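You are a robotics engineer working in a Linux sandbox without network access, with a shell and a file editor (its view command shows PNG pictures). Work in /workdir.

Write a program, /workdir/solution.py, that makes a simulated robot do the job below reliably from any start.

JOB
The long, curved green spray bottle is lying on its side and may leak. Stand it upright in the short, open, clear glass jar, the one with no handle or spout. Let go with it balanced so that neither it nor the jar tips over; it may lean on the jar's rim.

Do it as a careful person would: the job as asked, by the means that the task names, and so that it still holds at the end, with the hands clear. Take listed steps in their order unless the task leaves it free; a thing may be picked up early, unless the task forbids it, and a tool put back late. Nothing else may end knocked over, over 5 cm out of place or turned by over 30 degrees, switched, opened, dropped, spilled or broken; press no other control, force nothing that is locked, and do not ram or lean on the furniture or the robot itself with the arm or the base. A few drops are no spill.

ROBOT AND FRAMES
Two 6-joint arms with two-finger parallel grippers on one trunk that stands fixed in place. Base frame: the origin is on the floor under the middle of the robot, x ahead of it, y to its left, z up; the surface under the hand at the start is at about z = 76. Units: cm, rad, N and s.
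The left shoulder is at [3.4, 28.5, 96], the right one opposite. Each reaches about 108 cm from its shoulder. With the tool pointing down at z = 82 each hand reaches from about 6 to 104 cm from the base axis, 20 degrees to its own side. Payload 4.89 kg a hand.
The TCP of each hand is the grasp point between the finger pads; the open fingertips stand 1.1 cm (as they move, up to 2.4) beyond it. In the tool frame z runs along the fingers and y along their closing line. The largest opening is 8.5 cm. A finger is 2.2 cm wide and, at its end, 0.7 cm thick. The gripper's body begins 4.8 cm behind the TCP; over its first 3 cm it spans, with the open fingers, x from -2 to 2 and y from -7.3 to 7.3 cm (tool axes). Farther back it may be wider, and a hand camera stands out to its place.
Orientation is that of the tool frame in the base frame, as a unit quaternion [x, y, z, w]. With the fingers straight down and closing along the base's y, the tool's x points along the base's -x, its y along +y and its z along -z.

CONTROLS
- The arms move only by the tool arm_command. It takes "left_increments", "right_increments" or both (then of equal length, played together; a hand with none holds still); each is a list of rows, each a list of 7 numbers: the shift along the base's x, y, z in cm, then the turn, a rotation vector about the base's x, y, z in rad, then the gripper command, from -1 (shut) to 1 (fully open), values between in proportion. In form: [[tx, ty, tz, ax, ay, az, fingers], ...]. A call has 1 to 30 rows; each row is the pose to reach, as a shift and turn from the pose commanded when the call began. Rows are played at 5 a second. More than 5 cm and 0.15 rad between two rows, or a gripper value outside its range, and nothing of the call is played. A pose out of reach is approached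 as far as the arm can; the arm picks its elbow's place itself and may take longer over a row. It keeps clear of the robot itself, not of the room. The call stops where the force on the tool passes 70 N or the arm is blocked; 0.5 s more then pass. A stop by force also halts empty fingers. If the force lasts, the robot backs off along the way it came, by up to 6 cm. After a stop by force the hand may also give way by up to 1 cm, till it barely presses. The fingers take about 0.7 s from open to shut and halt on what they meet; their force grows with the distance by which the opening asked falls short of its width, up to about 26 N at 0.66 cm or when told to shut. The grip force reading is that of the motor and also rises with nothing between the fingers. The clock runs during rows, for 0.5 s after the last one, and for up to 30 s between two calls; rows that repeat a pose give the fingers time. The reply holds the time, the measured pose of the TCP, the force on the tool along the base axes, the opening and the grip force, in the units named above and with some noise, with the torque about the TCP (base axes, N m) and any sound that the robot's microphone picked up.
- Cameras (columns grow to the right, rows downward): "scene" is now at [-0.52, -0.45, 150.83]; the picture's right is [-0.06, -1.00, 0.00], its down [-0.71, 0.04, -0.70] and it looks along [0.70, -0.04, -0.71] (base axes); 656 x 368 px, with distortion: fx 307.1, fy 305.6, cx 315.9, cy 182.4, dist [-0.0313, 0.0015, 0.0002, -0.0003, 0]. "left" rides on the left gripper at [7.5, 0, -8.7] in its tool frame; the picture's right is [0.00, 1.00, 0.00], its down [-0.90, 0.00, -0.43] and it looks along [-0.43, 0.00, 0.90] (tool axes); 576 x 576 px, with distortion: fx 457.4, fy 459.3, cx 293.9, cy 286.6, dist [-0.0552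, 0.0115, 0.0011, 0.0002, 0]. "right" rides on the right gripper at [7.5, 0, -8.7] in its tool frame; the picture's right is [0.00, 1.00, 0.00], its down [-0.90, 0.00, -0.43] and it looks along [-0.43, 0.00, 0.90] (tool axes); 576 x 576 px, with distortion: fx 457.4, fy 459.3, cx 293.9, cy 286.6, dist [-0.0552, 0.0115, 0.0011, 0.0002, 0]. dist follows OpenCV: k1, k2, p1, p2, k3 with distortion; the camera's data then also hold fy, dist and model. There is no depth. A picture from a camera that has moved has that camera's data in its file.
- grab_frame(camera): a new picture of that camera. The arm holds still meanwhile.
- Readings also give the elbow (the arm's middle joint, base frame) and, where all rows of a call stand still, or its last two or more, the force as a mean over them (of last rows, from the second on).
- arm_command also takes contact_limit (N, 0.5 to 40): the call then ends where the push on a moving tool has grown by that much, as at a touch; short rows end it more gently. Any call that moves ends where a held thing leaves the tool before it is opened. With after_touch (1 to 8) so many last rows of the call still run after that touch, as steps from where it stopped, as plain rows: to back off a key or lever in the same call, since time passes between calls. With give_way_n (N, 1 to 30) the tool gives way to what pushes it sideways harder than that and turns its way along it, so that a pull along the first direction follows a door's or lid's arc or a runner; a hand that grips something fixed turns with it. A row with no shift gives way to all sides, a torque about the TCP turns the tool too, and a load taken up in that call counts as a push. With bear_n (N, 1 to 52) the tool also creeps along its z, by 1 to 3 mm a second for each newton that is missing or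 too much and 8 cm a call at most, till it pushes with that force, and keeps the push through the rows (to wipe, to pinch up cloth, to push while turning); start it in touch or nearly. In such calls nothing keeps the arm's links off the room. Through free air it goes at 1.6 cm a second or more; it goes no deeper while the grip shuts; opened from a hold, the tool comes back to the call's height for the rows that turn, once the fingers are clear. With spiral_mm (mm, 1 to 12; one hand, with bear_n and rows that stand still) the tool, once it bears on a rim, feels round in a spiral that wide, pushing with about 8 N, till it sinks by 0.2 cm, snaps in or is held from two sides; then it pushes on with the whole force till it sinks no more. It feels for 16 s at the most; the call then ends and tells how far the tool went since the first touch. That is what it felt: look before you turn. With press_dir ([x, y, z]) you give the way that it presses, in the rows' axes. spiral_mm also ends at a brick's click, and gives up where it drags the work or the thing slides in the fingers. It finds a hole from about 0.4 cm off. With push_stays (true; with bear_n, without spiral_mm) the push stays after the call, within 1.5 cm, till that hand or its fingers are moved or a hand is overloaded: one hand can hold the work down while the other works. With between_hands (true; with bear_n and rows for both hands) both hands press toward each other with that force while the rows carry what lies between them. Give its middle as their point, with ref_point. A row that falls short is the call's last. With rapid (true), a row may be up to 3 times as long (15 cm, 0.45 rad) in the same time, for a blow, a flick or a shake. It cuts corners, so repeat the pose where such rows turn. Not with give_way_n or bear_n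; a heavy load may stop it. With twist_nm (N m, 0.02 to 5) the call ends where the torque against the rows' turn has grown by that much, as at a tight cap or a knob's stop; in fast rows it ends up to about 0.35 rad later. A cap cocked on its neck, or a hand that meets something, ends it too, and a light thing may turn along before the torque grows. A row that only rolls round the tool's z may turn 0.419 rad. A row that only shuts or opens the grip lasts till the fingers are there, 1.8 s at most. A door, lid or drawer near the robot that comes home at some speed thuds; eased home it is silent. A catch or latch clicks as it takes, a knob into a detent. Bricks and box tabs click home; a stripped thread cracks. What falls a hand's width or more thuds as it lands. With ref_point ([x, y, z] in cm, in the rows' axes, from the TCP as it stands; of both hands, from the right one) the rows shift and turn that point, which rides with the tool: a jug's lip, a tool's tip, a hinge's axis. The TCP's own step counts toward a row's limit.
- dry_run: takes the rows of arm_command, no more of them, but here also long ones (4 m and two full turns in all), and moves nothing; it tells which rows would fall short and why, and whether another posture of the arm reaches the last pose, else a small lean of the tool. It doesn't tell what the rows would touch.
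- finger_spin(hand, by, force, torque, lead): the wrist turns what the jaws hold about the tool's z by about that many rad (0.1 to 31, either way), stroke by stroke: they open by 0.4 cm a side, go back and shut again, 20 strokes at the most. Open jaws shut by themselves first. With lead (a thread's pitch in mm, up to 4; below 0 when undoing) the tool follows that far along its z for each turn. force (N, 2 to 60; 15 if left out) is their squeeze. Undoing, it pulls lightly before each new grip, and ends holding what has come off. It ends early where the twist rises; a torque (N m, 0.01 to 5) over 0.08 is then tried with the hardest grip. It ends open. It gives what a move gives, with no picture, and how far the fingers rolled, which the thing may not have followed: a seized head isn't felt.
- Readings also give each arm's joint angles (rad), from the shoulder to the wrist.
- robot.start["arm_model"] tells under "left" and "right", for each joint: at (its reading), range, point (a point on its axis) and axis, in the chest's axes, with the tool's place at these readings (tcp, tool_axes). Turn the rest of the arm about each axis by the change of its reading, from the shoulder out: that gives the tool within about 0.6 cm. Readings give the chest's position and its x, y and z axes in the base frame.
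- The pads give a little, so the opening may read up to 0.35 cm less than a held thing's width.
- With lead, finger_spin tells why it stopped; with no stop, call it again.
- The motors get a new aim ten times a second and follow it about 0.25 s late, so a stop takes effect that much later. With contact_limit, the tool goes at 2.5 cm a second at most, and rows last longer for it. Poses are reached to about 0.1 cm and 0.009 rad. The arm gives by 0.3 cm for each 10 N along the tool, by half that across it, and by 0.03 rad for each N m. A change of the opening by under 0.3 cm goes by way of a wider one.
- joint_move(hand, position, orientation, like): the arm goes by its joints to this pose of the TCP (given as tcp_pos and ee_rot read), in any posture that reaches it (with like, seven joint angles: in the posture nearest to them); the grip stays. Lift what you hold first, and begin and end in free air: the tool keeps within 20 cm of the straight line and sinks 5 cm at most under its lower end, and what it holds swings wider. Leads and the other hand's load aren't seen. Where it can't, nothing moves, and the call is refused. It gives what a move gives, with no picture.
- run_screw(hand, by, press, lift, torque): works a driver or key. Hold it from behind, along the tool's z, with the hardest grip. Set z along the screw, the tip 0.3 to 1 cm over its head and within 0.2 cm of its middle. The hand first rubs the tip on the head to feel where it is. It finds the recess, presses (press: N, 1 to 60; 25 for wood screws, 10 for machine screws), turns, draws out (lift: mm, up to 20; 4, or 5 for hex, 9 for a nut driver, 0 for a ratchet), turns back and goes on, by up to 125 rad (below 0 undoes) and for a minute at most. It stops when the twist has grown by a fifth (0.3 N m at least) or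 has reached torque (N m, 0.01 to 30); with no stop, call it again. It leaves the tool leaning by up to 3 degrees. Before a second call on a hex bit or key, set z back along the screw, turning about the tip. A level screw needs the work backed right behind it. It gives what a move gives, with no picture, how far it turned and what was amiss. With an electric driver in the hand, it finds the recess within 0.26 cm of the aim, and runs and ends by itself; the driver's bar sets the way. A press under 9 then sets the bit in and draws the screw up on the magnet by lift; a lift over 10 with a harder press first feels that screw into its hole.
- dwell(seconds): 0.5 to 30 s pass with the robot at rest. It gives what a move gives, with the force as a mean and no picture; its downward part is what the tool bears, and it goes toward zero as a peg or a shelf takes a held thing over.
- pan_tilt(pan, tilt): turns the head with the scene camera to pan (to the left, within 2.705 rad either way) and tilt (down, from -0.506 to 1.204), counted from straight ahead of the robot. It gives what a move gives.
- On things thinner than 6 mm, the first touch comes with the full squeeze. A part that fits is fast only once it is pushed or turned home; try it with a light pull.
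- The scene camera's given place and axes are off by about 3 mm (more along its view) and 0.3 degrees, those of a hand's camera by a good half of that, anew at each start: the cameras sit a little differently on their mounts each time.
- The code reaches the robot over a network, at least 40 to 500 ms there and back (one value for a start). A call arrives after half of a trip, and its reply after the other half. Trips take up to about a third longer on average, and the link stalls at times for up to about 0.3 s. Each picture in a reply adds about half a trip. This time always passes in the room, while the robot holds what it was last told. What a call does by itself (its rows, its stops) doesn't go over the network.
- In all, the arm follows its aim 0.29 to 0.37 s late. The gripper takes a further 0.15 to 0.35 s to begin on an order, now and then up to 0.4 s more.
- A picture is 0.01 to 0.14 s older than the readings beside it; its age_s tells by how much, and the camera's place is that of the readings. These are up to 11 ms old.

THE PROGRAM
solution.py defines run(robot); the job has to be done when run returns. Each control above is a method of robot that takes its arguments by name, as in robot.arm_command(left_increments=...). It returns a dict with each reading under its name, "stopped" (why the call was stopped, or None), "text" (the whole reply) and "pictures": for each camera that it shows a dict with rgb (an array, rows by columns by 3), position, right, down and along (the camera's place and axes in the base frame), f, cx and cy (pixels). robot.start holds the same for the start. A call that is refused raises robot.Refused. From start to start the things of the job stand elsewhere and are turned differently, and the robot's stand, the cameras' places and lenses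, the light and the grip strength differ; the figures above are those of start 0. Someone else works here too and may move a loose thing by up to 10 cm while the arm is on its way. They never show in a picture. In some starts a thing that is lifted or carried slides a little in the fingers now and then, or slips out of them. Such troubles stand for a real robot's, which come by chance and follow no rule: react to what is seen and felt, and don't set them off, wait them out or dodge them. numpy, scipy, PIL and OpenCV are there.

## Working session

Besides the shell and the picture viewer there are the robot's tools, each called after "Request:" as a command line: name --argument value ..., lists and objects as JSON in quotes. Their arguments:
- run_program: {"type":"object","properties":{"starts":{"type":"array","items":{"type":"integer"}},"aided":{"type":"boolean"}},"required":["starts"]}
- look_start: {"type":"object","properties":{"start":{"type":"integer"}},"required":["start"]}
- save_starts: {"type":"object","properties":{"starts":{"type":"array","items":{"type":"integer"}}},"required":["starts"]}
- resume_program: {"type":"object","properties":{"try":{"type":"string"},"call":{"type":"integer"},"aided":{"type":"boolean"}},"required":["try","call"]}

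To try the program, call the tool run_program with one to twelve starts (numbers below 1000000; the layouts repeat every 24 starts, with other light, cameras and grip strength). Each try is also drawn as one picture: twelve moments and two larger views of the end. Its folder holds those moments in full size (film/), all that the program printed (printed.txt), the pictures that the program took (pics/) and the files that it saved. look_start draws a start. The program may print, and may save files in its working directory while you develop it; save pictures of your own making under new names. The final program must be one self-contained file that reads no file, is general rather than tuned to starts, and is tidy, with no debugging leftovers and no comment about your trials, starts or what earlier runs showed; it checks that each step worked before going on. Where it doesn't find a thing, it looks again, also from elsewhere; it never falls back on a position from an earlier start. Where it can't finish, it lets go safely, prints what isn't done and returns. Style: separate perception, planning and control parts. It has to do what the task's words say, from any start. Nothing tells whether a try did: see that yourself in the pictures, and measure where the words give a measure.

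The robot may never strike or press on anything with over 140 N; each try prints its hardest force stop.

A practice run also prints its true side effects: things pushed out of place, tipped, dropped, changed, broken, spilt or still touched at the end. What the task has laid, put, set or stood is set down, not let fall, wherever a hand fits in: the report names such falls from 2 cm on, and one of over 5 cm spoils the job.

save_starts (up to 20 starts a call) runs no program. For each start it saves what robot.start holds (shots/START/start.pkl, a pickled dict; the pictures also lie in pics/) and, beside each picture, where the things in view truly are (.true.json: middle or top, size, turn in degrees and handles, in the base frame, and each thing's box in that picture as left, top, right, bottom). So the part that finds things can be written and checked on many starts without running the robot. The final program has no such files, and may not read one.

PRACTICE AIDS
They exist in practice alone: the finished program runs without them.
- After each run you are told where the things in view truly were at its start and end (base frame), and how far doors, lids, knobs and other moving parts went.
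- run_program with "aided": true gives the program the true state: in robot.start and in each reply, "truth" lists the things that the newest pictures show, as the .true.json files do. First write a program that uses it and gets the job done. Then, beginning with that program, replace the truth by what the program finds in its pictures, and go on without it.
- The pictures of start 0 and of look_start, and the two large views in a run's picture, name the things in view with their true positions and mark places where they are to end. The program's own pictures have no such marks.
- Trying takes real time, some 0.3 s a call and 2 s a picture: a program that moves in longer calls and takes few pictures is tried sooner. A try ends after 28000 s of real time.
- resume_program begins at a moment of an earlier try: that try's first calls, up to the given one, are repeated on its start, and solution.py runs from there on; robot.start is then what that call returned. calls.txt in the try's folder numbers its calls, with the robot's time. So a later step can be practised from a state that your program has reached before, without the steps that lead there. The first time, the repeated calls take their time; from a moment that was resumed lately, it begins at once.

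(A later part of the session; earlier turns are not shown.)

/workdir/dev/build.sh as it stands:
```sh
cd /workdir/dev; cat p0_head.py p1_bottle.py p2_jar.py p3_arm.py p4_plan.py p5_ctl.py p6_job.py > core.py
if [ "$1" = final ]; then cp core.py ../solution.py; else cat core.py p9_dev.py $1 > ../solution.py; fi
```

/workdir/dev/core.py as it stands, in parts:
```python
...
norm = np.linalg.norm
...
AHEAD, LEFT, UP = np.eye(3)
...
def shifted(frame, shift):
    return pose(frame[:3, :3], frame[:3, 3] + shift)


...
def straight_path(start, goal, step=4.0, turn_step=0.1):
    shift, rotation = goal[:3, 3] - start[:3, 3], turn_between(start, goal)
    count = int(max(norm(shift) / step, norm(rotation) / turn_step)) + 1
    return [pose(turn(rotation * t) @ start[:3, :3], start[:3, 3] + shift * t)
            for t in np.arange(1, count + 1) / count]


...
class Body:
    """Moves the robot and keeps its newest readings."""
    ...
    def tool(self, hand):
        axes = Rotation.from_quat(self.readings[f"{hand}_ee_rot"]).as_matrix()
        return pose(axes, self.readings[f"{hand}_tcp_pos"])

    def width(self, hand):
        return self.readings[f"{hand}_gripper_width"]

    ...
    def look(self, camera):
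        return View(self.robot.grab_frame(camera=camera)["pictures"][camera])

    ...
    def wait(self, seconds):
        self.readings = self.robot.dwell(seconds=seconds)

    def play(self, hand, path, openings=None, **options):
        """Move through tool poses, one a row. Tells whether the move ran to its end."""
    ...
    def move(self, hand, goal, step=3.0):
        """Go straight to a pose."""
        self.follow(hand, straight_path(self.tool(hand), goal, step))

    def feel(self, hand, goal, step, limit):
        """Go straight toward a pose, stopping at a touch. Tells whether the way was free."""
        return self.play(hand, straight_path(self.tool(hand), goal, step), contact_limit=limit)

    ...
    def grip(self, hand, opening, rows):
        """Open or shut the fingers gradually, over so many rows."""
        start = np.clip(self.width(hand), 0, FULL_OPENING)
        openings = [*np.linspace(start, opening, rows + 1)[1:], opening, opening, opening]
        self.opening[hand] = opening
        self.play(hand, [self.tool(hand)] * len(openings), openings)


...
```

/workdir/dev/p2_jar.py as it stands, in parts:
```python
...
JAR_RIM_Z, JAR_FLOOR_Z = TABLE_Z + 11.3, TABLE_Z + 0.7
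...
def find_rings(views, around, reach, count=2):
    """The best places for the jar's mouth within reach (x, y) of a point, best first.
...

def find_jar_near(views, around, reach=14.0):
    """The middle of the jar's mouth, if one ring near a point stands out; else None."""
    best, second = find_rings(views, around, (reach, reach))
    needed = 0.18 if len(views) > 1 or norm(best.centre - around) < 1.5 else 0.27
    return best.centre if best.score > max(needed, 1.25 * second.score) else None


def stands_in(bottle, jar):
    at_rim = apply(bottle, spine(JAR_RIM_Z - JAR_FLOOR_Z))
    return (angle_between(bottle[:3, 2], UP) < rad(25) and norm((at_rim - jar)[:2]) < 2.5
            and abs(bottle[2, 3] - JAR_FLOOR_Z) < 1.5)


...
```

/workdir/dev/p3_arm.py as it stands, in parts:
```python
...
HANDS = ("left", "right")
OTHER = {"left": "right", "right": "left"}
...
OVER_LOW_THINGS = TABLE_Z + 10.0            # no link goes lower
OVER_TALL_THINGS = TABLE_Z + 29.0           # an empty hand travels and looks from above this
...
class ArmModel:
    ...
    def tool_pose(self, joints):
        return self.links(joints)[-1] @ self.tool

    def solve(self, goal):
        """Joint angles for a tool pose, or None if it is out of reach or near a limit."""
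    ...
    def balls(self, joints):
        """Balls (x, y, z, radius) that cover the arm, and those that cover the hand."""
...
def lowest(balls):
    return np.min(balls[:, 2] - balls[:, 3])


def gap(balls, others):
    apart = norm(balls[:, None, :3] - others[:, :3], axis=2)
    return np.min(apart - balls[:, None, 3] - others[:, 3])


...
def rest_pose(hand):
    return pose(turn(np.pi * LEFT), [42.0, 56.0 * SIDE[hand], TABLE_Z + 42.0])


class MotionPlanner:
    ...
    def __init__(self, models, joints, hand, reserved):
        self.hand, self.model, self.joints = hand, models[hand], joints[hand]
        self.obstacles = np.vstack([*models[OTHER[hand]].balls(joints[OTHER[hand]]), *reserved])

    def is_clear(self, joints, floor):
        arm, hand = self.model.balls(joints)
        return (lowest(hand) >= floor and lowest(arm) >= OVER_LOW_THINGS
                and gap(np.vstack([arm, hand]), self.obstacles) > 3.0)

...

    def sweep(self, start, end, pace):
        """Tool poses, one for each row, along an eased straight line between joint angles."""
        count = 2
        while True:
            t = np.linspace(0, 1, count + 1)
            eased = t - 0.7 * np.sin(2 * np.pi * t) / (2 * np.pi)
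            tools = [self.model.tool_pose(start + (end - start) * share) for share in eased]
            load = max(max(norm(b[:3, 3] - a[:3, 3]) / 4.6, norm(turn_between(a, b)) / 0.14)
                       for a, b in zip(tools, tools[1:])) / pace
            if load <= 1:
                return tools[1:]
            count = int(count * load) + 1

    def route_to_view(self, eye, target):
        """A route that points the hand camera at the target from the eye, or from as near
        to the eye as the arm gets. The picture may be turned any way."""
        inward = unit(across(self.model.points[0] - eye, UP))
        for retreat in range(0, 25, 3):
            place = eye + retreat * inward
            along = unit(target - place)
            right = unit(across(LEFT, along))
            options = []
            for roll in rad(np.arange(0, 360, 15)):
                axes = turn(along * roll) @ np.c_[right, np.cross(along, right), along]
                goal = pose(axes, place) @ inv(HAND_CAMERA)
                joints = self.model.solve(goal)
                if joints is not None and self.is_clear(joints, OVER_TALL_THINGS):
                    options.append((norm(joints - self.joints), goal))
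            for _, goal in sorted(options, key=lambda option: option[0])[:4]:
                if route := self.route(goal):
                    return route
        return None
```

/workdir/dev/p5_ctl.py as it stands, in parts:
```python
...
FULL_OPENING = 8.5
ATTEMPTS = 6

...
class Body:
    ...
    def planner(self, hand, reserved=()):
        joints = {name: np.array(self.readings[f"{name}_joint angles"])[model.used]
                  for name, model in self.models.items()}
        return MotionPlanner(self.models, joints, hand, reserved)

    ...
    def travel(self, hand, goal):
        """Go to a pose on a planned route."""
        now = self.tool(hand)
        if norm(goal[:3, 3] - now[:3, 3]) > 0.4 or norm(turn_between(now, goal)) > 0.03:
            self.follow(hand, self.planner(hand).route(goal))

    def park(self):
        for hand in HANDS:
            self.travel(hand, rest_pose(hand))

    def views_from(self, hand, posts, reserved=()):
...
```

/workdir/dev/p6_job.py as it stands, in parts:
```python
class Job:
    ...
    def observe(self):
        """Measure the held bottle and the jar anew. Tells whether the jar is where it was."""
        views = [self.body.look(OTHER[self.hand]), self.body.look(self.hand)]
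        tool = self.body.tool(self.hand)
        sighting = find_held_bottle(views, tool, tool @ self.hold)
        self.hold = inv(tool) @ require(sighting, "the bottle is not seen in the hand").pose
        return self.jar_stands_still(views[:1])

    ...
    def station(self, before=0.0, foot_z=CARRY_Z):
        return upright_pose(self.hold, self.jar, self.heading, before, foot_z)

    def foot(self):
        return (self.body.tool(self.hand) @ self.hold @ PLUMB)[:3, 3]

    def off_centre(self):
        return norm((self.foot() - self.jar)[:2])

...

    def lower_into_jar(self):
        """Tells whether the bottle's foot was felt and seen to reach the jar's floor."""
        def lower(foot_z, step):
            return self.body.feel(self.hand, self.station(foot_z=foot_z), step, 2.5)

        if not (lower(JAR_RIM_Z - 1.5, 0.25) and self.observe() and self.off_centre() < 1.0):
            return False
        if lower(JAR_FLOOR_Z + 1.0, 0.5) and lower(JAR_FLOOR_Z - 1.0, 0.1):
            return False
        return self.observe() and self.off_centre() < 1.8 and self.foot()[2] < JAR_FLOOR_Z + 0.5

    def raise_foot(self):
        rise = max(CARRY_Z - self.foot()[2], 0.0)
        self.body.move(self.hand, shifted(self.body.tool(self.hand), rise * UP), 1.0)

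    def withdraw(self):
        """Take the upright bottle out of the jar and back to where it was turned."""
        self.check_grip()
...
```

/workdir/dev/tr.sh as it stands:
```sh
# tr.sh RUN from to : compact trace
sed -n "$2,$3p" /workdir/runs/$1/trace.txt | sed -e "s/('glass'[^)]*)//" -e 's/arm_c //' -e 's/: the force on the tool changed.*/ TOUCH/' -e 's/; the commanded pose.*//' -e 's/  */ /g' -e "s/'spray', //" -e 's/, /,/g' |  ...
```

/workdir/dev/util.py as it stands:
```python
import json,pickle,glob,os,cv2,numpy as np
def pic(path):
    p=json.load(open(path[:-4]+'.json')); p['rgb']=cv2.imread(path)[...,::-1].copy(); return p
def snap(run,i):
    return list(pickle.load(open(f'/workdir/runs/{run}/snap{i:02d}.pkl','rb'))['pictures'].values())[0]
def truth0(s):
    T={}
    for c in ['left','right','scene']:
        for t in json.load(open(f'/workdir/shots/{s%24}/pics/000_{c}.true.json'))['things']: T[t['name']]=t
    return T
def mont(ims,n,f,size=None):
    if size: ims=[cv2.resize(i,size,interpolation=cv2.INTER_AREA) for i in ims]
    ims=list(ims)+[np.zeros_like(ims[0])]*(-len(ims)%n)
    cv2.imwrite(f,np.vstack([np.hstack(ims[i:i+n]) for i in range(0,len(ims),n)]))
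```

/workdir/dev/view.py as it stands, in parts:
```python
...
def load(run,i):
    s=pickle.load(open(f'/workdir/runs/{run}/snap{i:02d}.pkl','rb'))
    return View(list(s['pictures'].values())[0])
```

```bash
cd /workdir/dev && python3 - <<'EOF'
import pickle,glob,json
seen=set()
for f in sorted(glob.glob('../runs/*/log.pkl')):
    try: L=pickle.load(open(f,'rb'))
    except Exception as e: continue
    for p in L:
        if not isinstance(p,dict): continue
        T={t['name']:t for t in p.get('truth') or []}
        for n in ('cloth bag','glass jar'):
            if n in T:
                t={k:v for k,v in T[n].items() if k not in('box','name','camera','boxes','in')}
                key=(f,n)
                if key not in seen and (n=='cloth bag' or 'start2' in f or 'start5' in f or '44' in f): seen.add(key); print(f[8:-8],n,str(t)[:200])
EOF
```

```text
005_start1 cloth bag {'centre': [106.6, -9.3, 79.8], 'corners': [[110.1, -4.4, 82.7], [101.5, -4.5, 77.4], [99.6, -13.4, 78.0], [110.1, -14.1, 85.4]], 'top_z': 86.5}
005_start12 cloth bag {'centre': [96.6, -24.3, 79.8], 'corners': [[100.1, -19.4, 82.7], [91.5, -19.5, 77.4], [89.6, -28.4, 78.0], [100.1, -29.1, 85.4]], 'top_z': 86.5}
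005_start15 cloth bag {'centre': [106.6, -4.3, 79.8], 'corners': [[110.1, 0.6, 82.7], [101.5, 0.5, 77.4], [99.6, -8.4, 78.0], [110.1, -9.1, 85.4]], 'top_z': 86.5}
005_start2 glass jar {'centre': [97.2, -7.9, 81.7], 'size': [8.7, 8.5, 11.3], 'yaw': -19.0, 'tilt': 1, 'foot_top_z': [76.0, 87.4]}
005_start2 cloth bag {'centre': [96.6, -14.2, 79.9], 'corners': [[101.0, -10.1, 83.2], [91.5, -9.4, 77.5], [89.6, -18.3, 78.5], [100.3, -18.8, 85.5]], 'top_z': 86.5}
005_start20 glass jar {'centre': [101.6, -3.9, 81.7], 'size': [8.7, 8.5, 11.3], 'yaw': 61.0, 'tilt': 1, 'foot_top_z': [76.0, 87.4]}
005_start20 cloth bag {'centre': [101.6, -9.3, 79.8], 'corners': [[105.0, -4.3, 82.7], [96.5, -4.5, 77.4], [94.6, -13.4, 78.1], [105.1, -14.0, 85.4]], 'top_z': 86.5}
005_start26 glass jar {'centre': [97.2, -7.9, 81.7], 'size': [8.7, 8.5, 11.3], 'yaw': -19.0, 'tilt': 1, 'foot_top_z': [76.0, 87.4]}
005_start26 cloth bag {'centre': [96.6, -14.2, 79.9], 'corners': [[101.0, -10.1, 83.2], [91.5, -9.4, 77.5], [89.6, -18.3, 78.5], [100.3, -18.8, 85.5]], 'top_z': 86.5}
005_start29 cloth bag {'centre': [91.7, -29.3, 79.8], 'corners': [[95.5, -33.8, 85.4], [94.9, -24.2, 82.7], [86.3, -24.9, 77.4], [85.0, -33.9, 78.0]], 'top_z': 86.5}
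005_start29 glass jar {'centre': [91.8, -19.5, 81.6], 'size': [8.7, 8.5, 11.3], 'yaw': 175.0, 'tilt': 0, 'foot_top_z': [76.0, 87.3]}
005_start4 cloth bag {'centre': [101.6, -19.3, 79.8], 'corners': [[105.1, -14.4, 82.7], [96.5, -14.5, 77.4], [94.6, -23.4, 78.0], [105.1, -24.1, 85.4]], 'top_z': 86.5}
005_start44 glass jar {'centre': [101.6, -3.9, 81.7], 'size': [8.7, 8.5, 11.3], 'yaw': 61.0, 'tilt': 1, 'foot_top_z': [76.0, 87.4]}
005_start44 cloth bag {'centre': [101.6, -9.3, 79.8], 'corners': [[105.0, -4.3, 82.7], [96.5, -4.5, 77.4], [94.6, -13.4, 78.1], [105.1, -14.0, 85.4]], 'top_z': 86.5}
005_start5 cloth bag {'centre': [91.7, -29.3, 79.8], 'corners': [[95.5, -33.8, 85.4], [94.9, -24.2, 82.7], [86.3, -24.9, 77.4], [85.0, -33.9, 78.0]], 'top_z': 86.5}
005_start5 glass jar {'centre': [91.8, -19.5, 81.6], 'size': [8.7, 8.5, 11.3], 'yaw': 175.0, 'tilt': 0, 'foot_top_z': [76.0, 87.3]}
005_start6 cloth bag {'centre': [106.6, -14.3, 79.8], 'corners': [[110.1, -9.4, 82.7], [101.5, -9.5, 77.4], [99.6, -18.4, 78.0], [110.1, -19.1, 85.4]], 'top_z': 86.5}
005_start8 cloth bag {'centre': [101.6, -14.3, 79.8], 'corners': [[105.1, -9.4, 82.7], [96.5, -9.5, 77.4], [94.6, -18.4, 78.0], [105.1, -19.1, 85.4]], 'top_z': 86.5}
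007_start0 cloth bag {'centre': [111.6, -19.3, 79.8], 'corners': [[115.1, -14.4, 82.7], [106.5, -14.5, 77.4], [104.6, -23.4, 78.0], [115.1, -24.1, 85.4]], 'top_z': 86.5}
008_start1 cloth bag {'centre': [106.6, -9.3, 79.8], 'corners': [[110.1, -4.4, 82.7], [101.5, -4.5, 77.4], [99.6, -13.4, 78.0], [110.1, -14.1, 85.4]], 'top_z': 86.5}
008_start2 glass jar {'centre': [97.2, -7.9, 81.7], 'size': [8.7, 8.5, 11.3], 'yaw': -19.0, 'tilt': 1, 'foot_top_z': [76.0, 87.4]}
008_start2 cloth bag {'centre': [96.6, -14.2, 79.9], 'corners': [[101.0, -10.1, 83.2], [91.5, -9.4, 77.5], [89.6, -18.3, 78.5], [100.3, -18.8, 85.5]], 'top_z': 86.5}
008_start5 glass jar {'centre': [91.8, -19.5, 81.6], 'size': [8.7, 8.5, 11.3], 'yaw': 175.0, 'tilt': 0, 'foot_top_z': [76.0, 87.3]}
008_start5 cloth bag {'centre': [91.7, -29.3, 79.8], 'corners': [[95.5, -33.8, 85.4], [94.9, -24.2, 82.7], [86.3, -24.9, 77.4], [85.0, -33.9, 78.0]], 'top_z': 86.5}
008_start9 cloth bag {'centre': [106.6, -14.3, 79.8], 'corners': [[110.1, -9.4, 82.7], [101.5, -9.5, 77.4], [99.6, -18.4, 78.0], [110.1, -19.1, 85.4]], 'top_z': 86.5}
```

View /workdir/runs/009_start2/film.png

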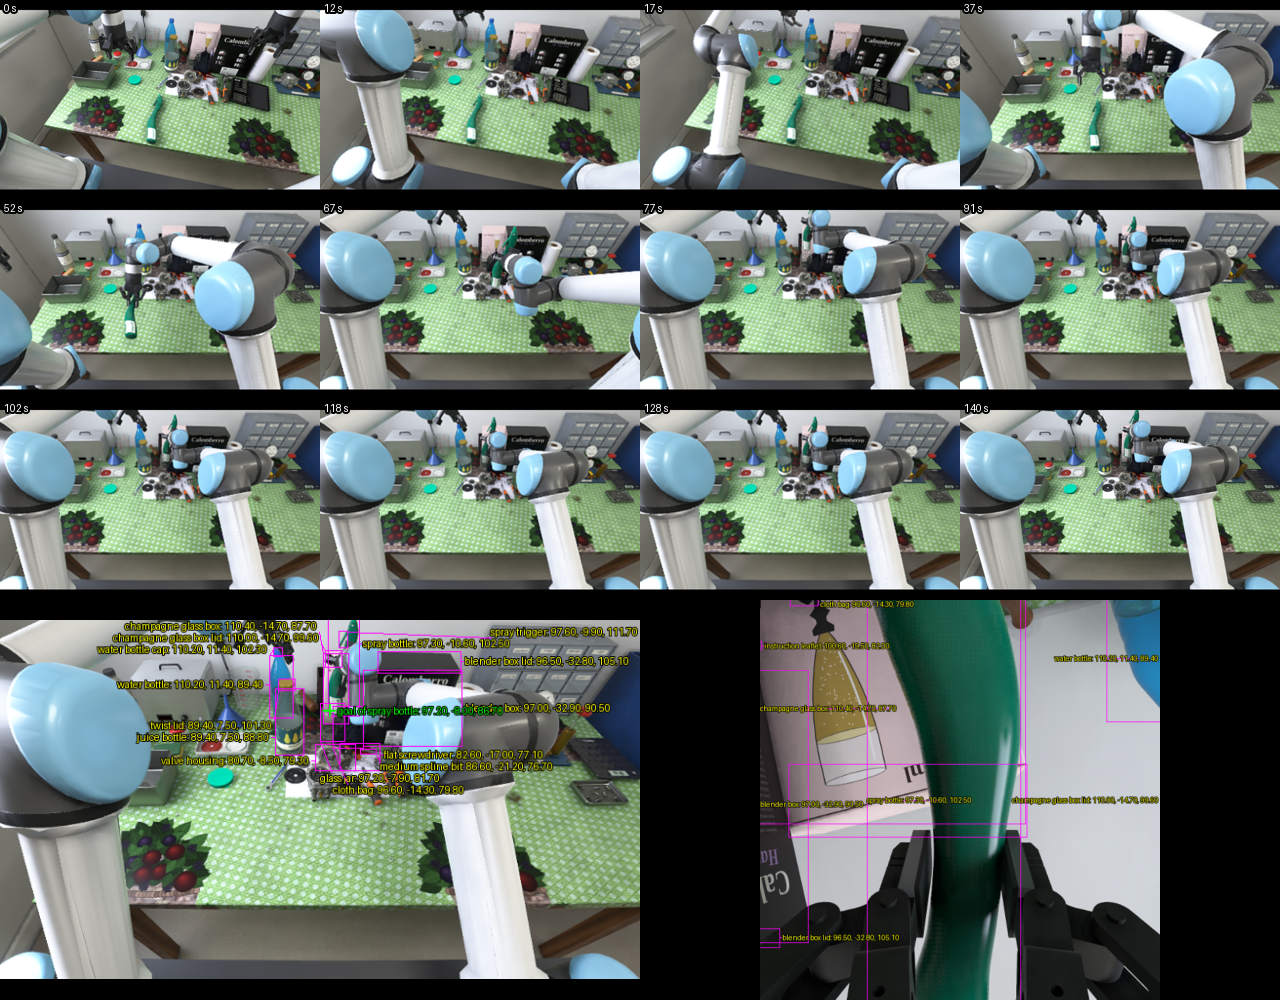

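```bash
cd /workdir/dev && cat > e3.py <<'EOF'

def _run(robot):
    st = pickle.load(open('/workdir/shots/2/start.pkl','rb')) if 'arm_model' not in robot.start else robot.start
    robot.start = {**st, **robot.start}
    b = Body(robot); b.opening['right'] = 0.0
    T0 = b.tool('right')
    def F():
        b.wait(2); return np.r_[b.readings['right_ft_force'], b.readings['right_torque']]
    def tr():
        b.look('left'); return [(t['centre'], t['yaw'], t['tilt']) for t in (robot.T['spray bottle'], robot.T['glass jar'])]
    F0 = F(); print(T0[:3,3], F0)
    for dz in (5, 5.5, 6, 6.5, 7, 8, 9, 9.5):
        free = b.feel('right', shifted(T0, -dz*UP), 0.2, 8.0)
        f = F() - F0
        print(dz, free, b.tool('right')[:3,3] - T0[:3,3], f, tr())
        if norm(f[:3]) > 18: break
    b.grip('right', 8.5, 12); print(tr())
    back = -T0[:3,2]
    b.move('right', shifted(b.tool('right'), 8*back), 1.0); b.wait(3); print(tr())
EOF
sh build.sh e3.py
```

```text
(no output)
```

Request:
resume_program --try "008_start2" --call 35 --aided true

```text
start 2: the program ran to its end; ended at 140 s after 30 calls; force stops 0; side effects: none; picture: runs/010_start2/film.png
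truly, at the start (base frame, cm): spray bottle middle [46.6, 10.2, 77.8], turned 179.0 degrees; glass jar middle [97.2, -7.9, 81.7], turned -19.0 degrees; spray trigger middle [55.5, 12.4, 77.4], turned to -0.0 degrees (shut 0.0, open 16.0); long spline bit middle [66.8, -37.2, 77.4], turned -102.0 degrees; spinner handle middle [68.5, -19.4, 77.2], turned 100.0 degrees; blender box lid middle [96.5, -32.8, 105.1], turned to -0.0 degrees (shut 0.0, open 150.0); long spline bit middle [68.3, -37.5, 77.4], turned -102.0 degrees; long hex bit middle [69.8, -37.7, 77.4], turned -102.0 degrees; long hex bit middle [71.4, -38.1, 77.4], turned -102.0 degrees; jar lid middle [73.0, 30.0, 76.7], turned -90.0 degrees; big ratchet middle [76.3, -29.4, 77.8], turned 177.0 degrees; small ratchet middle [74.9, -24.6, 77.1], turned -164.0 degrees; long star bit middle [75.1, -38.9, 77.4], turned -102.0 degrees; long star bit middle [76.7, -39.2, 77.4], turned -102.0 degrees; worn sealing ring middle [69.2, -12.8, 76.9], turned -90.0 degrees; bit case middle [75.6, -38.4, 77.0], turned -102.0 degrees
truly, at the end (base frame, cm): spray bottle middle [96.8, -10.1, 93.0], turned 91.0 degrees; glass jar middle [97.0, -8.4, 81.7], turned -19.0 degrees; spray trigger middle [97.0, -10.0, 102.3], turned to -0.0 degrees (shut 0.0, open 16.0); twist lid middle [89.4, 7.5, 101.3], turned -60.0 degrees; cloth bag middle [96.6, -14.8, 79.8]; juice bottle middle [89.4, 7.5, 88.8], turned -60.0 degrees; champagne glass box lid middle [110.0, -14.7, 99.6], turned to -0.0 degrees (shut 0.0, open 150.0); flat screwdriver middle [82.6, -17.0, 77.1], turned 48.0 degrees; valve housing middle [80.7, -8.5, 79.3], turned -90.0 degrees; instruction leaflet middle [100.6, -19.7, 82.0], its own corners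 [[97.1, -19.3, 76.0], [98.6, -19.4, 76.0], [98.5, -19.8, 88.0], [97.1, -19.7, 88.0]], 4% lying open; medium spline bit middle [86.6, -21.2, 76.7], turned 158.0 degrees; blender box lid middle [96.5, -32.8, 105.1], turned to -0.0 degrees (shut 0.0, open 150.0); champagne glass box middle [110.4, -14.7, 87.7], turned -91.0 degrees; small ratchet release button middle [80.4, -22.3, 77.5], slid to -0.0 (shut 0.0, open 0.3); tar flake middle [76.8, -15.1, 76.1], turned -90.0 degrees; sheet of squared paper middle [75.2, -8.4, 76.0], its own corners [[64.9, 8.1, 76.0], [64.9, -24.9, 76.0], [85.5, -24.9, 76.0], [85.5, 8.1, 76.0]], 100% lying open
truly, parts that move: spray trigger turns from 0 (shut) to 16 (open) degrees: -0 at the start, -0 to -0 on the way, -0 at the end; blender box lid turns from 0 (shut) to 150 (open) degrees: -0 at the start, -0 to -0 on the way, -0 at the end; champagne glass box lid turns from 0 (shut) to 150 (open) degrees: -0 at the start, -0 to -0 on the way, -0 at the end; small ratchet release button slides from 0 (shut) to 3 (open) mm: -0 at the start, -0 to -0 on the way, -0 at the end
[ 95.87  -8.94 104.3 ] [ 0.1   0.2  -0.9   0.01 -0.02 -0.01]
5 True [-0.05  0.04 -5.06] [-0.8   1.1   3.3   0.14  0.06 -0.01] [([96.8, -9.6, 97.5], 90.0, 89), ([97.2, -7.9, 81.7], -19.0, 1)]
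5.5 True [-0.03 -0.04 -5.33] [-0.5   1.6   4.7   0.16 -0.03  0.03] [([96.8, -9.6, 97.2], 93.0, 89), ([97.2, -7.9, 81.7], -19.0, 1)]
6 True [ 0.03  0.06 -6.05] [-0.6   1.9   5.3   0.25  0.08  0.03] [([96.9, -9.5, 96.4], 95.0, 88), ([97.2, -7.9, 81.7], -19.0, 1)]
6.5 True [ 0.02  0.04 -6.34] [-0.6   3.1   5.9   0.33  0.07  0.03] [([96.9, -9.6, 96.1], 95.0, 88), ([97.2, -7.9, 81.7], -19.0, 1)]
7 True [-0.07  0.04 -6.84] [-0.6   2.5  10.6   0.31 -0.08  0.1 ] [([96.8, -9.6, 95.6], 94.0, 89), ([97.2, -7.9, 81.7], -19.0, 1)]
8 True [ 0.07 -0.02 -8.42] [ 0.1   3.    3.8   0.6  -0.03  0.01] [([96.9, -9.6, 94.1], 98.0, 88), ([97.0, -8.2, 81.7], -19.0, 2)]
9 True [ 0.03 -0.03 -8.93] [-0.1   2.4   4.6   0.58 -0.02  0.01] [([96.9, -9.6, 93.5], 97.0, 88), ([97.0, -8.3, 81.7], -19.0, 2)]
9.5 True [-0.04 -0.02 -9.38] [-0.1   2.3   6.3   0.57 -0.03 -0.01] [([96.8, -9.6, 93.1], 96.0, 88), ([97.0, -8.4, 81.7], -19.0, 2)]
[([96.8, -10.1, 93.0], 91.0, 89), ([97.0, -8.4, 81.7], -19.0, 1)]
[([96.8, -10.1, 93.0], 91.0, 89), ([97.0, -8.4, 81.7], -19.0, 1)]
```

```bash
cd /workdir/dev
cat > e4.py <<'EOF'

def _run(robot):
    st = pickle.load(open('/workdir/shots/9/start.pkl','rb')) if 'arm_model' not in robot.start else robot.start
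    robot.start = {**st, **robot.start}
    b = Body(robot)
    T0 = b.tool('right')
    def tr():
        b.look('right'); return b.readings['time'], b.tool('right')[2,3].round(2), b.width('right'), b.readings['right_finger_force'], [(t['centre'], t['yaw'], t['tilt']) for t in (robot.T['spray bottle'],)]
    print(tr())
    b.grip('right', 0.0, 6); print(tr())
    for k in range(1, 8):
        ok = b.play('right', straight_path(b.tool('right'), shifted(T0, 2*k*UP), 1.0)); print(ok, tr())
        if not ok: break
EOF
sh build.sh e4.py
```

```text
(no output)
```

Request:
resume_program --try "008_start9" --call 16 --aided true

```text
start 9: the program ran to its end; ended at 42 s after 7 calls; force stops 0; side effects: none; picture: runs/011_start9/film.png
truly, at the start (base frame, cm): spray bottle middle [64.1, 19.5, 77.8], turned -68.0 degrees; glass jar middle [100.4, -4.2, 81.6], turned -90.0 degrees; spray trigger middle [58.6, 27.0, 77.4], turned to -0.0 degrees (shut 0.0, open 16.0); spinner handle middle [78.5, -19.4, 77.2], turned 100.0 degrees
truly, at the end (base frame, cm): spray bottle middle [63.9, 20.4, 77.8], turned -60.0 degrees; glass jar middle [100.4, -4.2, 81.6], turned -90.0 degrees; spray trigger middle [57.4, 27.0, 77.4], turned to -0.0 degrees (shut 0.0, open 16.0); jar lid middle [83.0, 30.0, 76.7], turned -90.0 degrees; blue-striped spanner middle [85.8, 10.1, 76.3], turned -90.0 degrees; worn diaphragm middle [84.7, 5.1, 76.1], turned -90.0 degrees; reducer body middle [79.7, -3.8, 78.3], turned -90.0 degrees; nut middle [90.5, 2.5, 76.4], turned -90.0 degrees; diaphragm plate middle [90.5, 2.5, 76.1], turned -90.0 degrees; sheet of squared paper middle [85.2, -8.4, 76.0], its own corners [[74.9, 8.1, 76.0], [74.9, -24.9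, 76.0], [95.5, -24.9, 76.0], [95.5, 8.1, 76.0]], 100% lying open; worn sealing ring middle [79.2, -12.8, 76.9], turned -90.0 degrees; reducer cover middle [79.6, -12.9, 76.6], turned -90.0 degrees; new sealing ring middle [100.2, 27.5, 76.5], turned -90.0 degrees; juice bottle middle [99.4, 7.5, 88.8], turned -60.0 degrees; spares tray middle [100.0, 32.0, 77.1], turned -88.0 degrees; washing tray middle [79.0, 56.0, 80.5], turned -88.0 degrees
truly, parts that move: spray trigger turns from 0 (shut) to 16 (open) degrees: -0 at the start, -0 to -0 on the way, -0 at the end; blender box lid turns from 0 (shut) to 150 (open) degrees: -0 at the start, -0 to -0 on the way, -0 at the end; small ratchet reverse lever turns from -25 (shut) to 25 (open) degrees: 25 at the start, 25 to 25 on the way, 25 at the end
(34.7, np.float64(78.75), 8.51, 0.0, [([64.1, 19.5, 77.8], -68.0, 3)])
(38.7, np.float64(78.76), 3.04, 37.8, [([64.2, 19.7, 77.8], -66.0, 3)])
True (40.1, np.float64(80.76), 3.04, 37.7, [([64.1, 19.7, 79.9], -66.0, 3)])
False (42.3, np.float64(82.68), 0.0, 32.3, [([63.9, 20.4, 77.8], -60.0, 3)])
```

```bash
cd /workdir/dev && python3 - <<'EOF'
from core import *
from util import *
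np.set_printoptions(precision=2,suppress=True)
ims=[]
L=pickle.load(open('../runs/011_start9/log.pkl','rb'))
for i in (0,1,2): ims.append(cv2.imdecode(L[i]['rgb'],1)[230:,130:476,::-1])
for r in ('008_start1','008_start2','008_start5','008_start9','007_start0'):
    L=pickle.load(open(f'../runs/{r}/log.pkl','rb'))
    for p in L:
        h=p['cam']
        if h!='scene' and 1<p['read'][h+'_gripper_width']<4:
            print(r,h,p['read'][h+'_gripper_width'],p['read'][h+'_finger_force']); ims.append(cv2.imdecode(p['rgb'],1)[230:,130:476,::-1]); break
ims=[(255*(i/255.)**0.6).astype(np.uint8) for i in ims]
mont(ims,4,'../pics/a.png')
EOF
grep -h find_held ../runs/008_start{1,5,9}/trace.txt | sed 's/.*ERR/ERR/'
```

```text
008_start1 right 3.05 28.7
008_start2 right 3.01 31.6
008_start5 right 3.11 41.7
008_start9 left 3.03 36.3
007_start0 right 3.08 24.8
ERR [-0.06 -0.06 -0.57] pinch [ 1.56  0.26 17.94] tilt 28.6
ERR [-0.17  0.05 -0.44] pinch [ 1.54  0.09 17.7 ] tilt 28.5
ERR [-0.19  0.04 -0.35] pinch [ 1.52  0.07 17.71] tilt 28.6
ERR [-0.05  0.05 -0.51] pinch [ 1.54  0.11 17.81] tilt 28.8
ERR [-0.16  0.04 -0.4 ] pinch [ 1.52  0.16 17.71] tilt 28.4
ERR [-0.04  0.05 -0.19] pinch [ 1.44  0.2  17.11] tilt 29.1
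ERR [-0.22  0.07  0.09] pinch [ 1.44  0.08 16.82] tilt 27.5
ERR [-0.18  0.05  0.06] pinch [ 1.47  0.07 16.81] tilt 27.4
ERR [-0.22  0.12 -0.08] pinch [ 1.4  -0.02 16.97] tilt 27.4
ERR [-0.27  0.12 -0.17] pinch [ 1.39 -0.07 17.1 ] tilt 27.9
ERR [-0.15 -0.02  0.04] pinch [ 1.52 -0.24 17.24] tilt 28.1
ERR [-0.21 -0.    0.09] pinch [ 1.52 -0.17 17.23] tilt 29.1
ERR [-0.11 -0.06  0.09] pinch [ 1.55 -0.13 17.18] tilt 28.8
ERR [-0.21 -0.06  0.1 ] pinch [ 1.64 -0.03 17.18] tilt 28.8
```

View /workdir/pics/a.png

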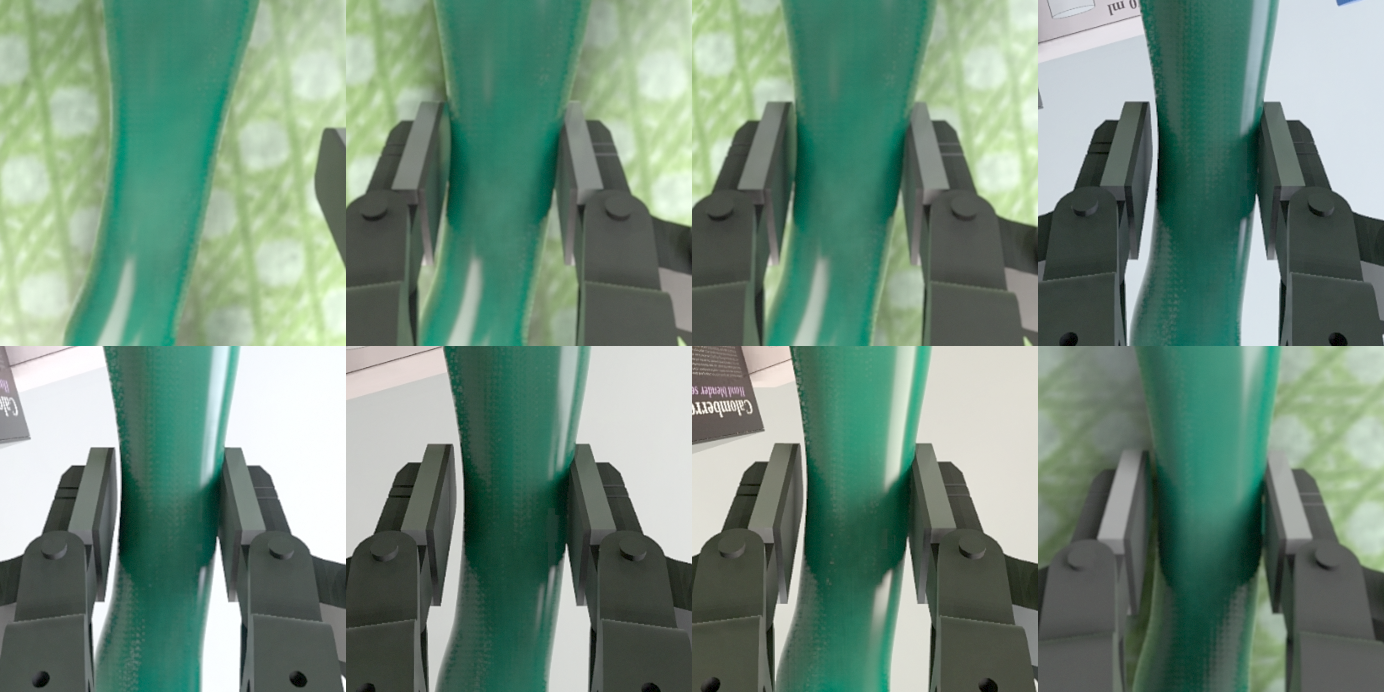

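```bash
cd /workdir/dev && cat > ed.py <<'EOF'
def sub(f,a,b,n=1):
    s=open(f).read(); assert a in s,(f,a); open(f,'w').write(s.replace(a,b,n))
def between(f,a,z,b):
    s=open(f).read(); i=s.index(a); j=s.index(z,i) if z else len(s); open(f,'w').write(s[:i]+b+s[j:])
EOF
python3 - <<'EOF'
from ed import *
between('p2_jar.py','def find_jar_near','def stands_in','''def find_jar_near(views, around):
    """The middle of the jar's mouth at or near its last known place, or None.
    A faint ring will do at that place; anywhere else it has to stand out."""
    best, second, *_ = rings = find_rings(views, around, (14, 14), 4)
    for ring in rings:
        if norm(ring.centre - around) < 1.5 and ring.score > max(0.12, 0.7 * best.score):
            return ring.centre
    return best.centre if best.score > max(0.2, 1.3 * second.score) else None


''')
sub('p3_arm.py','''        self.obstacles = np.vstack([*models[OTHER[hand]].balls(joints[OTHER[hand]]), *reserved])
''','''        self.obstacles = np.vstack([*models[OTHER[hand]].balls(joints[OTHER[hand]]), *reserved])
''')
between('p3_arm.py','    def is_clear','    def sweep','''    def clearances(self, joints):
        """By how much the hand clears tall things, the arm low things, and both the obstacles."""
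        arm, hand = self.model.balls(joints)
        return np.array([lowest(hand) - OVER_TALL_THINGS, lowest(arm) - OVER_LOW_THINGS,
                         gap(np.vstack([arm, hand]), self.obstacles) - 3.5])

    def route(self, goal):
        """Tool poses that sweep the joints to the goal, or None. The way is clear, or at
        least no tighter than its ends."""
        end = self.model.solve(goal)
        if end is None or self.clearances(end)[2] < -2.5:
            return None
        needed = np.min([self.clearances(self.joints), self.clearances(end), np.zeros(3)], 0) - 1
        halfway = self.model.tool_pose((self.joints + end) / 2)
        detours = [shifted(halfway, [-back, 0, rise]) for back in (0, 10) for rise in (5, 12)]
        vias = [self.model.solve(via) for via in detours + [rest_pose(self.hand)]]
        for via in [[]] + [[q] for q in vias if q is not None]:
            legs = list(zip([self.joints, *via], [*via, end]))
            postures = (q for a, b in legs for q in np.linspace(a, b, 16))
            if all(np.all(self.clearances(q) > needed) for q in postures):
                return [tool for a, b in legs for tool in self.sweep(a, b)][:-1] + [goal]
        return None

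''')
sub('p3_arm.py','def sweep(self, start, end, pace):','def sweep(self, start, end):')
sub('p3_arm.py','for a, b in zip(tools, tools[1:])) / pace','for a, b in zip(tools, tools[1:]))')
sub('p3_arm.py','self.is_clear(joints, OVER_TALL_THINGS)','np.all(self.clearances(joints) > 0)')
sub('p5_ctl.py','''        for hand in HANDS:
            self.travel(hand, rest_pose(hand))
''','''        """Take both arms aside, first one that the other does not hem in."""
        for hand in sorted(HANDS, key=lambda h: self.planner(h).route(rest_pose(h)) is None):
            self.travel(hand, rest_pose(hand))
''')
sub('p5_ctl.py','ATTEMPTS = 6','ATTEMPTS = 10')
between('p6_job.py','    def lower_into_jar','    def raise_foot','''    def lower_into_jar(self):
        """Tells whether the bottle's foot was felt and seen to reach the jar's floor. Only
        when the foot is seen inside is anything soft in its way pushed aside."""
        def lower(foot_z, step, limit=2.5):
            return self.body.feel(self.hand, self.station(foot_z=foot_z), step, limit)

        if not (lower(JAR_RIM_Z - 1.5, 0.25) and self.observe() and self.off_centre() < 1.0):
            return False
        for step, limit in ((0.5, 2.5), (0.2, 12.0), (0.2, 8.0)):
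            touched = not (lower(JAR_FLOOR_Z + 0.7, step, limit) and lower(JAR_FLOOR_Z - 1.4, 0.1))
            if not (self.observe() and self.off_centre() < 2.0):
                return False
            if touched and self.foot()[2] < JAR_FLOOR_Z + 0.7:
                return True
        return False

''')
EOF
sh build.sh
```

```text
(no output)
```

Request:
run_program --starts '[33,57,20,26]' --aided true

```text
start 33: the program ran to its end; ended at 99 s after 42 calls; force stops 0; side effects: none; picture: runs/012_start33/film.png
truly, at the start (base frame, cm): spray bottle middle [64.1, 19.5, 77.8], turned -68.0 degrees; glass jar middle [100.4, -4.2, 81.6], turned -90.0 degrees; spray trigger middle [58.6, 27.0, 77.4], turned to -0.0 degrees (shut 0.0, open 16.0); spinner handle middle [78.5, -19.4, 77.2], turned 100.0 degrees; worn sealing ring middle [79.2, -12.8, 76.9], turned -90.0 degrees; reducer cover middle [79.6, -12.9, 76.6], turned -90.0 degrees; long spline bit middle [76.8, -37.2, 77.4], turned -102.0 degrees; small ratchet middle [84.9, -24.6, 77.1], turned -164.0 degrees; long spline bit middle [78.3, -37.5, 77.4], turned -102.0 degrees; reducer body middle [79.7, -3.8, 78.3], turned -90.0 degrees; big ratchet middle [86.3, -29.4, 77.8], turned 177.0 degrees; long hex bit middle [79.8, -37.7, 77.4], turned -102.0 degrees; small socket middle [86.7, -18.1, 76.6], turned 100.0 degrees; long hex bit middle [81.4, -38.1, 77.4], turned -102.0 degrees; small ratchet reverse lever middle [88.8, -22.6, 77.4], turned to 25.0 degrees (shut -25.0, open 25.0); sheet of squared paper middle [85.2, -8.4, 76.0], its own corners [[74.9, 8.1, 76.0], [74.9, -24.9, 76.0], [95.5, -24.9, 76.0], [95.5, 8.1, 76.0]], 100% lying open
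truly, at the end (base frame, cm): spray bottle middle [100.6, -4.4, 92.9], turned 95.0 degrees; glass jar middle [100.4, -4.2, 81.6], turned -90.0 degrees; twist lid middle [99.4, 7.5, 101.3], turned -60.0 degrees; spray trigger middle [100.8, -2.5, 101.9], turned to -0.0 degrees (shut 0.0, open 16.0); reducer body middle [79.7, -3.8, 78.3], turned -90.0 degrees; worn sealing ring middle [79.2, -12.8, 76.9], turned -90.0 degrees; reducer cover middle [79.6, -12.9, 76.6], turned -90.0 degrees; valve housing middle [90.7, -8.5, 79.3], turned -90.0 degrees; sheet of squared paper middle [85.2, -8.4, 76.0], its own corners [[74.9, 8.1, 76.0], [74.9, -24.9, 76.0], [95.5, -24.9, 76.0], [95.5, 8.1, 76.0]], 100% lying open; spinner handle middle [78.5, -19.4, 77.2], turned 100.0 degrees; small socket middle [86.7, -18.1, 76.6], turned 100.0 degrees; juice bottle middle [99.4, 7.5, 88.8], turned -60.0 degrees; worn diaphragm middle [84.7, 5.1, 76.1], turned -90.0 degrees; nut middle [90.5, 2.5, 76.4], turned -90.0 degrees; small ratchet reverse lever middle [88.8, -22.6, 77.4], turned to 25.0 degrees (shut -25.0, open 25.0); small ratchet middle [84.9, -24.6, 77.1], turned -164.0 degrees
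truly, parts that move: spray trigger turns from 0 (shut) to 16 (open) degrees: -0 at the start, -0 to -0 on the way, -0 at the end; small ratchet reverse lever turns from -25 (shut) to 25 (open) degrees: 25 at the start, 25 to 25 on the way, 25 at the end; blender box lid turns from 0 (shut) to 150 (open) degrees: -0 at the start, -0 to -0 on the way, -0 at the end; small ratchet release button slides from 0 (shut) to 3 (open) mm: -0 at the start, -0 to -0 on the way, -0 at the end; champagne glass box lid turns from 0 (shut) to 150 (open) degrees: -0 at the start, -0 to -0 on the way, -0 at the end
Done: the bottle stands in the jar.

start 57: the program ran to its end; ended at 108 s after 45 calls; force stops 0; side effects: none; picture: runs/012_start57/film.png
truly, at the start (base frame, cm): spray bottle middle [64.1, 19.5, 77.8], turned -68.0 degrees; glass jar middle [100.4, -4.2, 81.6], turned -90.0 degrees; spray trigger middle [58.6, 27.0, 77.4], turned to -0.0 degrees (shut 0.0, open 16.0); jar lid middle [83.0, 30.0, 76.7], turned -90.0 degrees
truly, at the end (base frame, cm): spray bottle middle [100.4, -3.9, 92.8], turned 150.0 degrees; glass jar middle [100.4, -4.2, 81.6], turned -90.0 degrees; twist lid middle [99.4, 7.5, 101.3], turned -60.0 degrees; spray trigger middle [100.4, -1.5, 101.7], turned to -0.0 degrees (shut 0.0, open 16.0); reducer body middle [79.7, -3.8, 78.3], turned -90.0 degrees; worn sealing ring middle [79.2, -12.8, 76.9], turned -90.0 degrees; reducer cover middle [79.6, -12.9, 76.6], turned -90.0 degrees; valve housing middle [90.7, -8.5, 79.3], turned -90.0 degrees; sheet of squared paper middle [85.2, -8.4, 76.0], its own corners [[74.9, 8.1, 76.0], [74.9, -24.9, 76.0], [95.5, -24.9, 76.0], [95.5, 8.1, 76.0]], 100%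 lying open; spinner handle middle [78.5, -19.4, 77.2], turned 100.0 degrees; small socket middle [86.7, -18.1, 76.6], turned 100.0 degrees; juice bottle middle [99.4, 7.5, 88.8], turned -60.0 degrees; worn diaphragm middle [84.7, 5.1, 76.1], turned -90.0 degrees; small ratchet reverse lever middle [88.8, -22.6, 77.4], turned to 25.0 degrees (shut -25.0, open 25.0); small ratchet middle [84.9, -24.6, 77.1], turned -164.0 degrees; nut middle [90.5, 2.5, 76.4], turned -90.0 degrees
truly, parts that move: spray trigger turns from 0 (shut) to 16 (open) degrees: -0 at the start, -0 to -0 on the way, -0 at the end; blender box lid turns from 0 (shut) to 150 (open) degrees: -0 at the start, -0 to -0 on the way, -0 at the end; small ratchet reverse lever turns from -25 (shut) to 25 (open) degrees: 25 at the start, 25 to 25 on the way, 25 at the end; small ratchet release button slides from 0 (shut) to 3 (open) mm: -0 at the start, -0 to -0 on the way, -0 at the end; champagne glass box lid turns from 0 (shut) to 150 (open) degrees: -0 at the start, -0 to -0 on the way, -0 at the end
Done: the bottle stands in the jar.

start 20: the program ran to its end; ended at 857 s after 355 calls; force stops 0; side effects: none; picture: runs/012_start20/film.png
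truly, at the start (base frame, cm): spray bottle middle [48.7, 0.9, 77.8], turned 120.0 degrees; glass jar middle [101.6, -3.9, 81.7], turned 61.0 degrees; spray trigger middle [55.2, -5.7, 77.4], turned to -0.0 degrees (shut 0.0, open 16.0); spinner handle middle [73.5, -14.4, 77.2], turned 100.0 degrees; long spline bit middle [71.8, -32.2, 77.4], turned -102.0 degrees; long spline bit middle [73.3, -32.5, 77.4], turned -102.0 degrees; long hex bit middle [74.8, -32.7, 77.4], turned -102.0 degrees; worn sealing ring middle [74.2, -7.8, 76.9], turned -90.0 degrees; reducer cover middle [74.6, -7.9, 76.6], turned -90.0 degrees; reducer body middle [74.7, 1.2, 78.3], turned -90.0 degrees; twist lid middle [94.4, 12.5, 101.3], turned -60.0 degrees; long hex bit middle [76.4, -33.1, 77.4], turned -102.0 degrees; small ratchet middle [79.9, -19.6, 77.1], turned -164.0 degrees; big ratchet middle [81.3, -24.4, 77.8], turned 177.0 degrees; worn diaphragm middle [79.7, 10.1, 76.1], turned -90.0 degrees; blue-striped spanner middle [80.8, 15.1, 76.3], turned -90.0 degrees
truly, at the end (base frame, cm): spray bottle middle [102.1, -0.7, 95.0], turned -93.0 degrees; glass jar middle [102.1, -4.0, 81.8], turned 64.0 degrees
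truly, parts that move: spray trigger turns from 0 (shut) to 16 (open) degrees: -0 at the start, -0 to -0 on the way, -0 at the end; blender box lid turns from 0 (shut) to 150 (open) degrees: -0 at the start, -0 to -0 on the way, -0 at the end; small ratchet reverse lever turns from -25 (shut) to 25 (open) degrees: 25 at the start, 25 to 25 on the way, 25 at the end; small ratchet release button slides from 0 (shut) to 3 (open) mm: -0 at the start, -0 to -0 on the way, -0 at the end; big ratchet reverse lever turns from -25 (shut) to 25 (open) degrees: 25 at the start, 25 to 25 on the way, 25 at the end; champagne glass box lid turns from 0 (shut) to 150 (open) degrees: -0 at the start, -0 to -0 on the way, -0 at the end
Setback: the bottle did not go into the jar
Setback: the right arm was stopped in row 9 (right hand): the held thing left the tool; the commanded pose is now the measured one
Setback: the right arm was stopped in row 8 (right hand): the held thing left the tool; the commanded pose is now the measured one
Setback: the bottle is not seen standing in the jar
Setback: no hand reaches both bottle and jar
Setback: no hand reaches both bottle and jar
Setback: no hand reaches both bottle and jar
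Setback: no hand reaches both bottle and jar
Setback: no hand reaches both bottle and jar
Setback: no hand reaches both bottle and jar
Not done: the bottle does not stand in the jar.

start 26: the program ran to its end; ended at 130 s after 70 calls; force stops 0; side effects: none; picture: runs/012_start26/film.png
truly, at the start (base frame, cm): spray bottle middle [46.6, 10.2, 77.8], turned 179.0 degrees; glass jar middle [97.2, -7.9, 81.7], turned -19.0 degrees; spinner handle middle [68.5, -19.4, 77.2], turned 100.0 degrees; worn sealing ring middle [69.2, -12.8, 76.9], turned -90.0 degrees; reducer cover middle [69.6, -12.9, 76.6], turned -90.0 degrees; spray trigger middle [55.5, 12.4, 77.4], turned to -0.0 degrees (shut 0.0, open 16.0); small ratchet middle [74.9, -24.6, 77.1], turned -164.0 degrees; reducer body middle [69.7, -3.8, 78.3], turned -90.0 degrees; small socket middle [76.7, -18.1, 76.6], turned 100.0 degrees; big ratchet middle [76.3, -29.4, 77.8], turned 177.0 degrees; small ratchet reverse lever middle [78.8, -22.6, 77.4], turned to 25.0 degrees (shut -25.0, open 25.0); tar flake middle [76.8, -15.1, 76.1], turned -90.0 degrees; small ratchet release button middle [80.4, -22.3, 77.5], slid to -0.0 (shut 0.0, open 0.3); sheet of squared paper middle [75.2, -8.4, 76.0], its own corners [[64.9, 8.1, 76.0], [64.9, -24.9, 76.0], [85.5, -24.9, 76.0], [85.5, 8.1, 76.0]], 100% lying open; long spline bit middle [66.8, -37.2, 77.4], turned -102.0 degrees; blender box lid middle [96.5, -32.8, 105.1], turned to -0.0 degrees (shut 0.0, open 150.0)
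truly, at the end (base frame, cm): spray bottle middle [97.3, -9.8, 93.0], turned 95.0 degrees; glass jar middle [97.1, -8.1, 81.7], turned -19.0 degrees; twist lid middle [89.4, 7.5, 101.3], turned -60.0 degrees; spray trigger middle [97.8, -9.7, 102.2], turned to -0.0 degrees (shut 0.0, open 16.0); blender box lid middle [96.5, -32.8, 105.1], turned to -0.0 degrees (shut 0.0, open 150.0); valve housing middle [80.7, -8.5, 79.3], turned -90.0 degrees; juice bottle middle [89.4, 7.5, 88.8], turned -60.0 degrees; reducer body middle [69.7, -3.8, 78.3], turned -90.0 degrees; worn sealing ring middle [69.2, -12.8, 76.9], turned -90.0 degrees; reducer cover middle [69.6, -12.9, 76.6], turned -90.0 degrees; tar flake middle [75.0, -13.8, 76.1], turned -90.0 degrees; small socket middle [76.7, -18.1, 76.6], turned 100.0 degrees; tar flake middle [76.8, -15.1, 76.1], turned -90.0 degrees; sheet of squared paper middle [75.2, -8.4, 76.0], its own corners [[64.9, 8.1, 76.0], [64.9, -24.9, 76.0], [85.5, -24.9, 76.0], [85.5, 8.1, 76.0]], 100% lying open; water bottle cap middle [110.2, 11.4, 102.3], turned -90.0 degrees; flat screwdriver middle [82.6, -17.0, 77.1], turned 48.0 degrees
truly, parts that move: spray trigger turns from 0 (shut) to 16 (open) degrees: -0 at the start, -0 to -0 on the way, -0 at the end; small ratchet reverse lever turns from -25 (shut) to 25 (open) degrees: 25 at the start, 25 to 25 on the way, 25 at the end; small ratchet release button slides from 0 (shut) to 3 (open) mm: -0 at the start, -0 to -0 on the way, -0 at the end; blender box lid turns from 0 (shut) to 150 (open) degrees: -0 at the start, -0 to -0 on the way, -0 at the end; champagne glass box lid turns from 0 (shut) to 150 (open) degrees: -0 at the start, -0 to -0 on the way, -0 at the end
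Done: the bottle stands in the jar.
```

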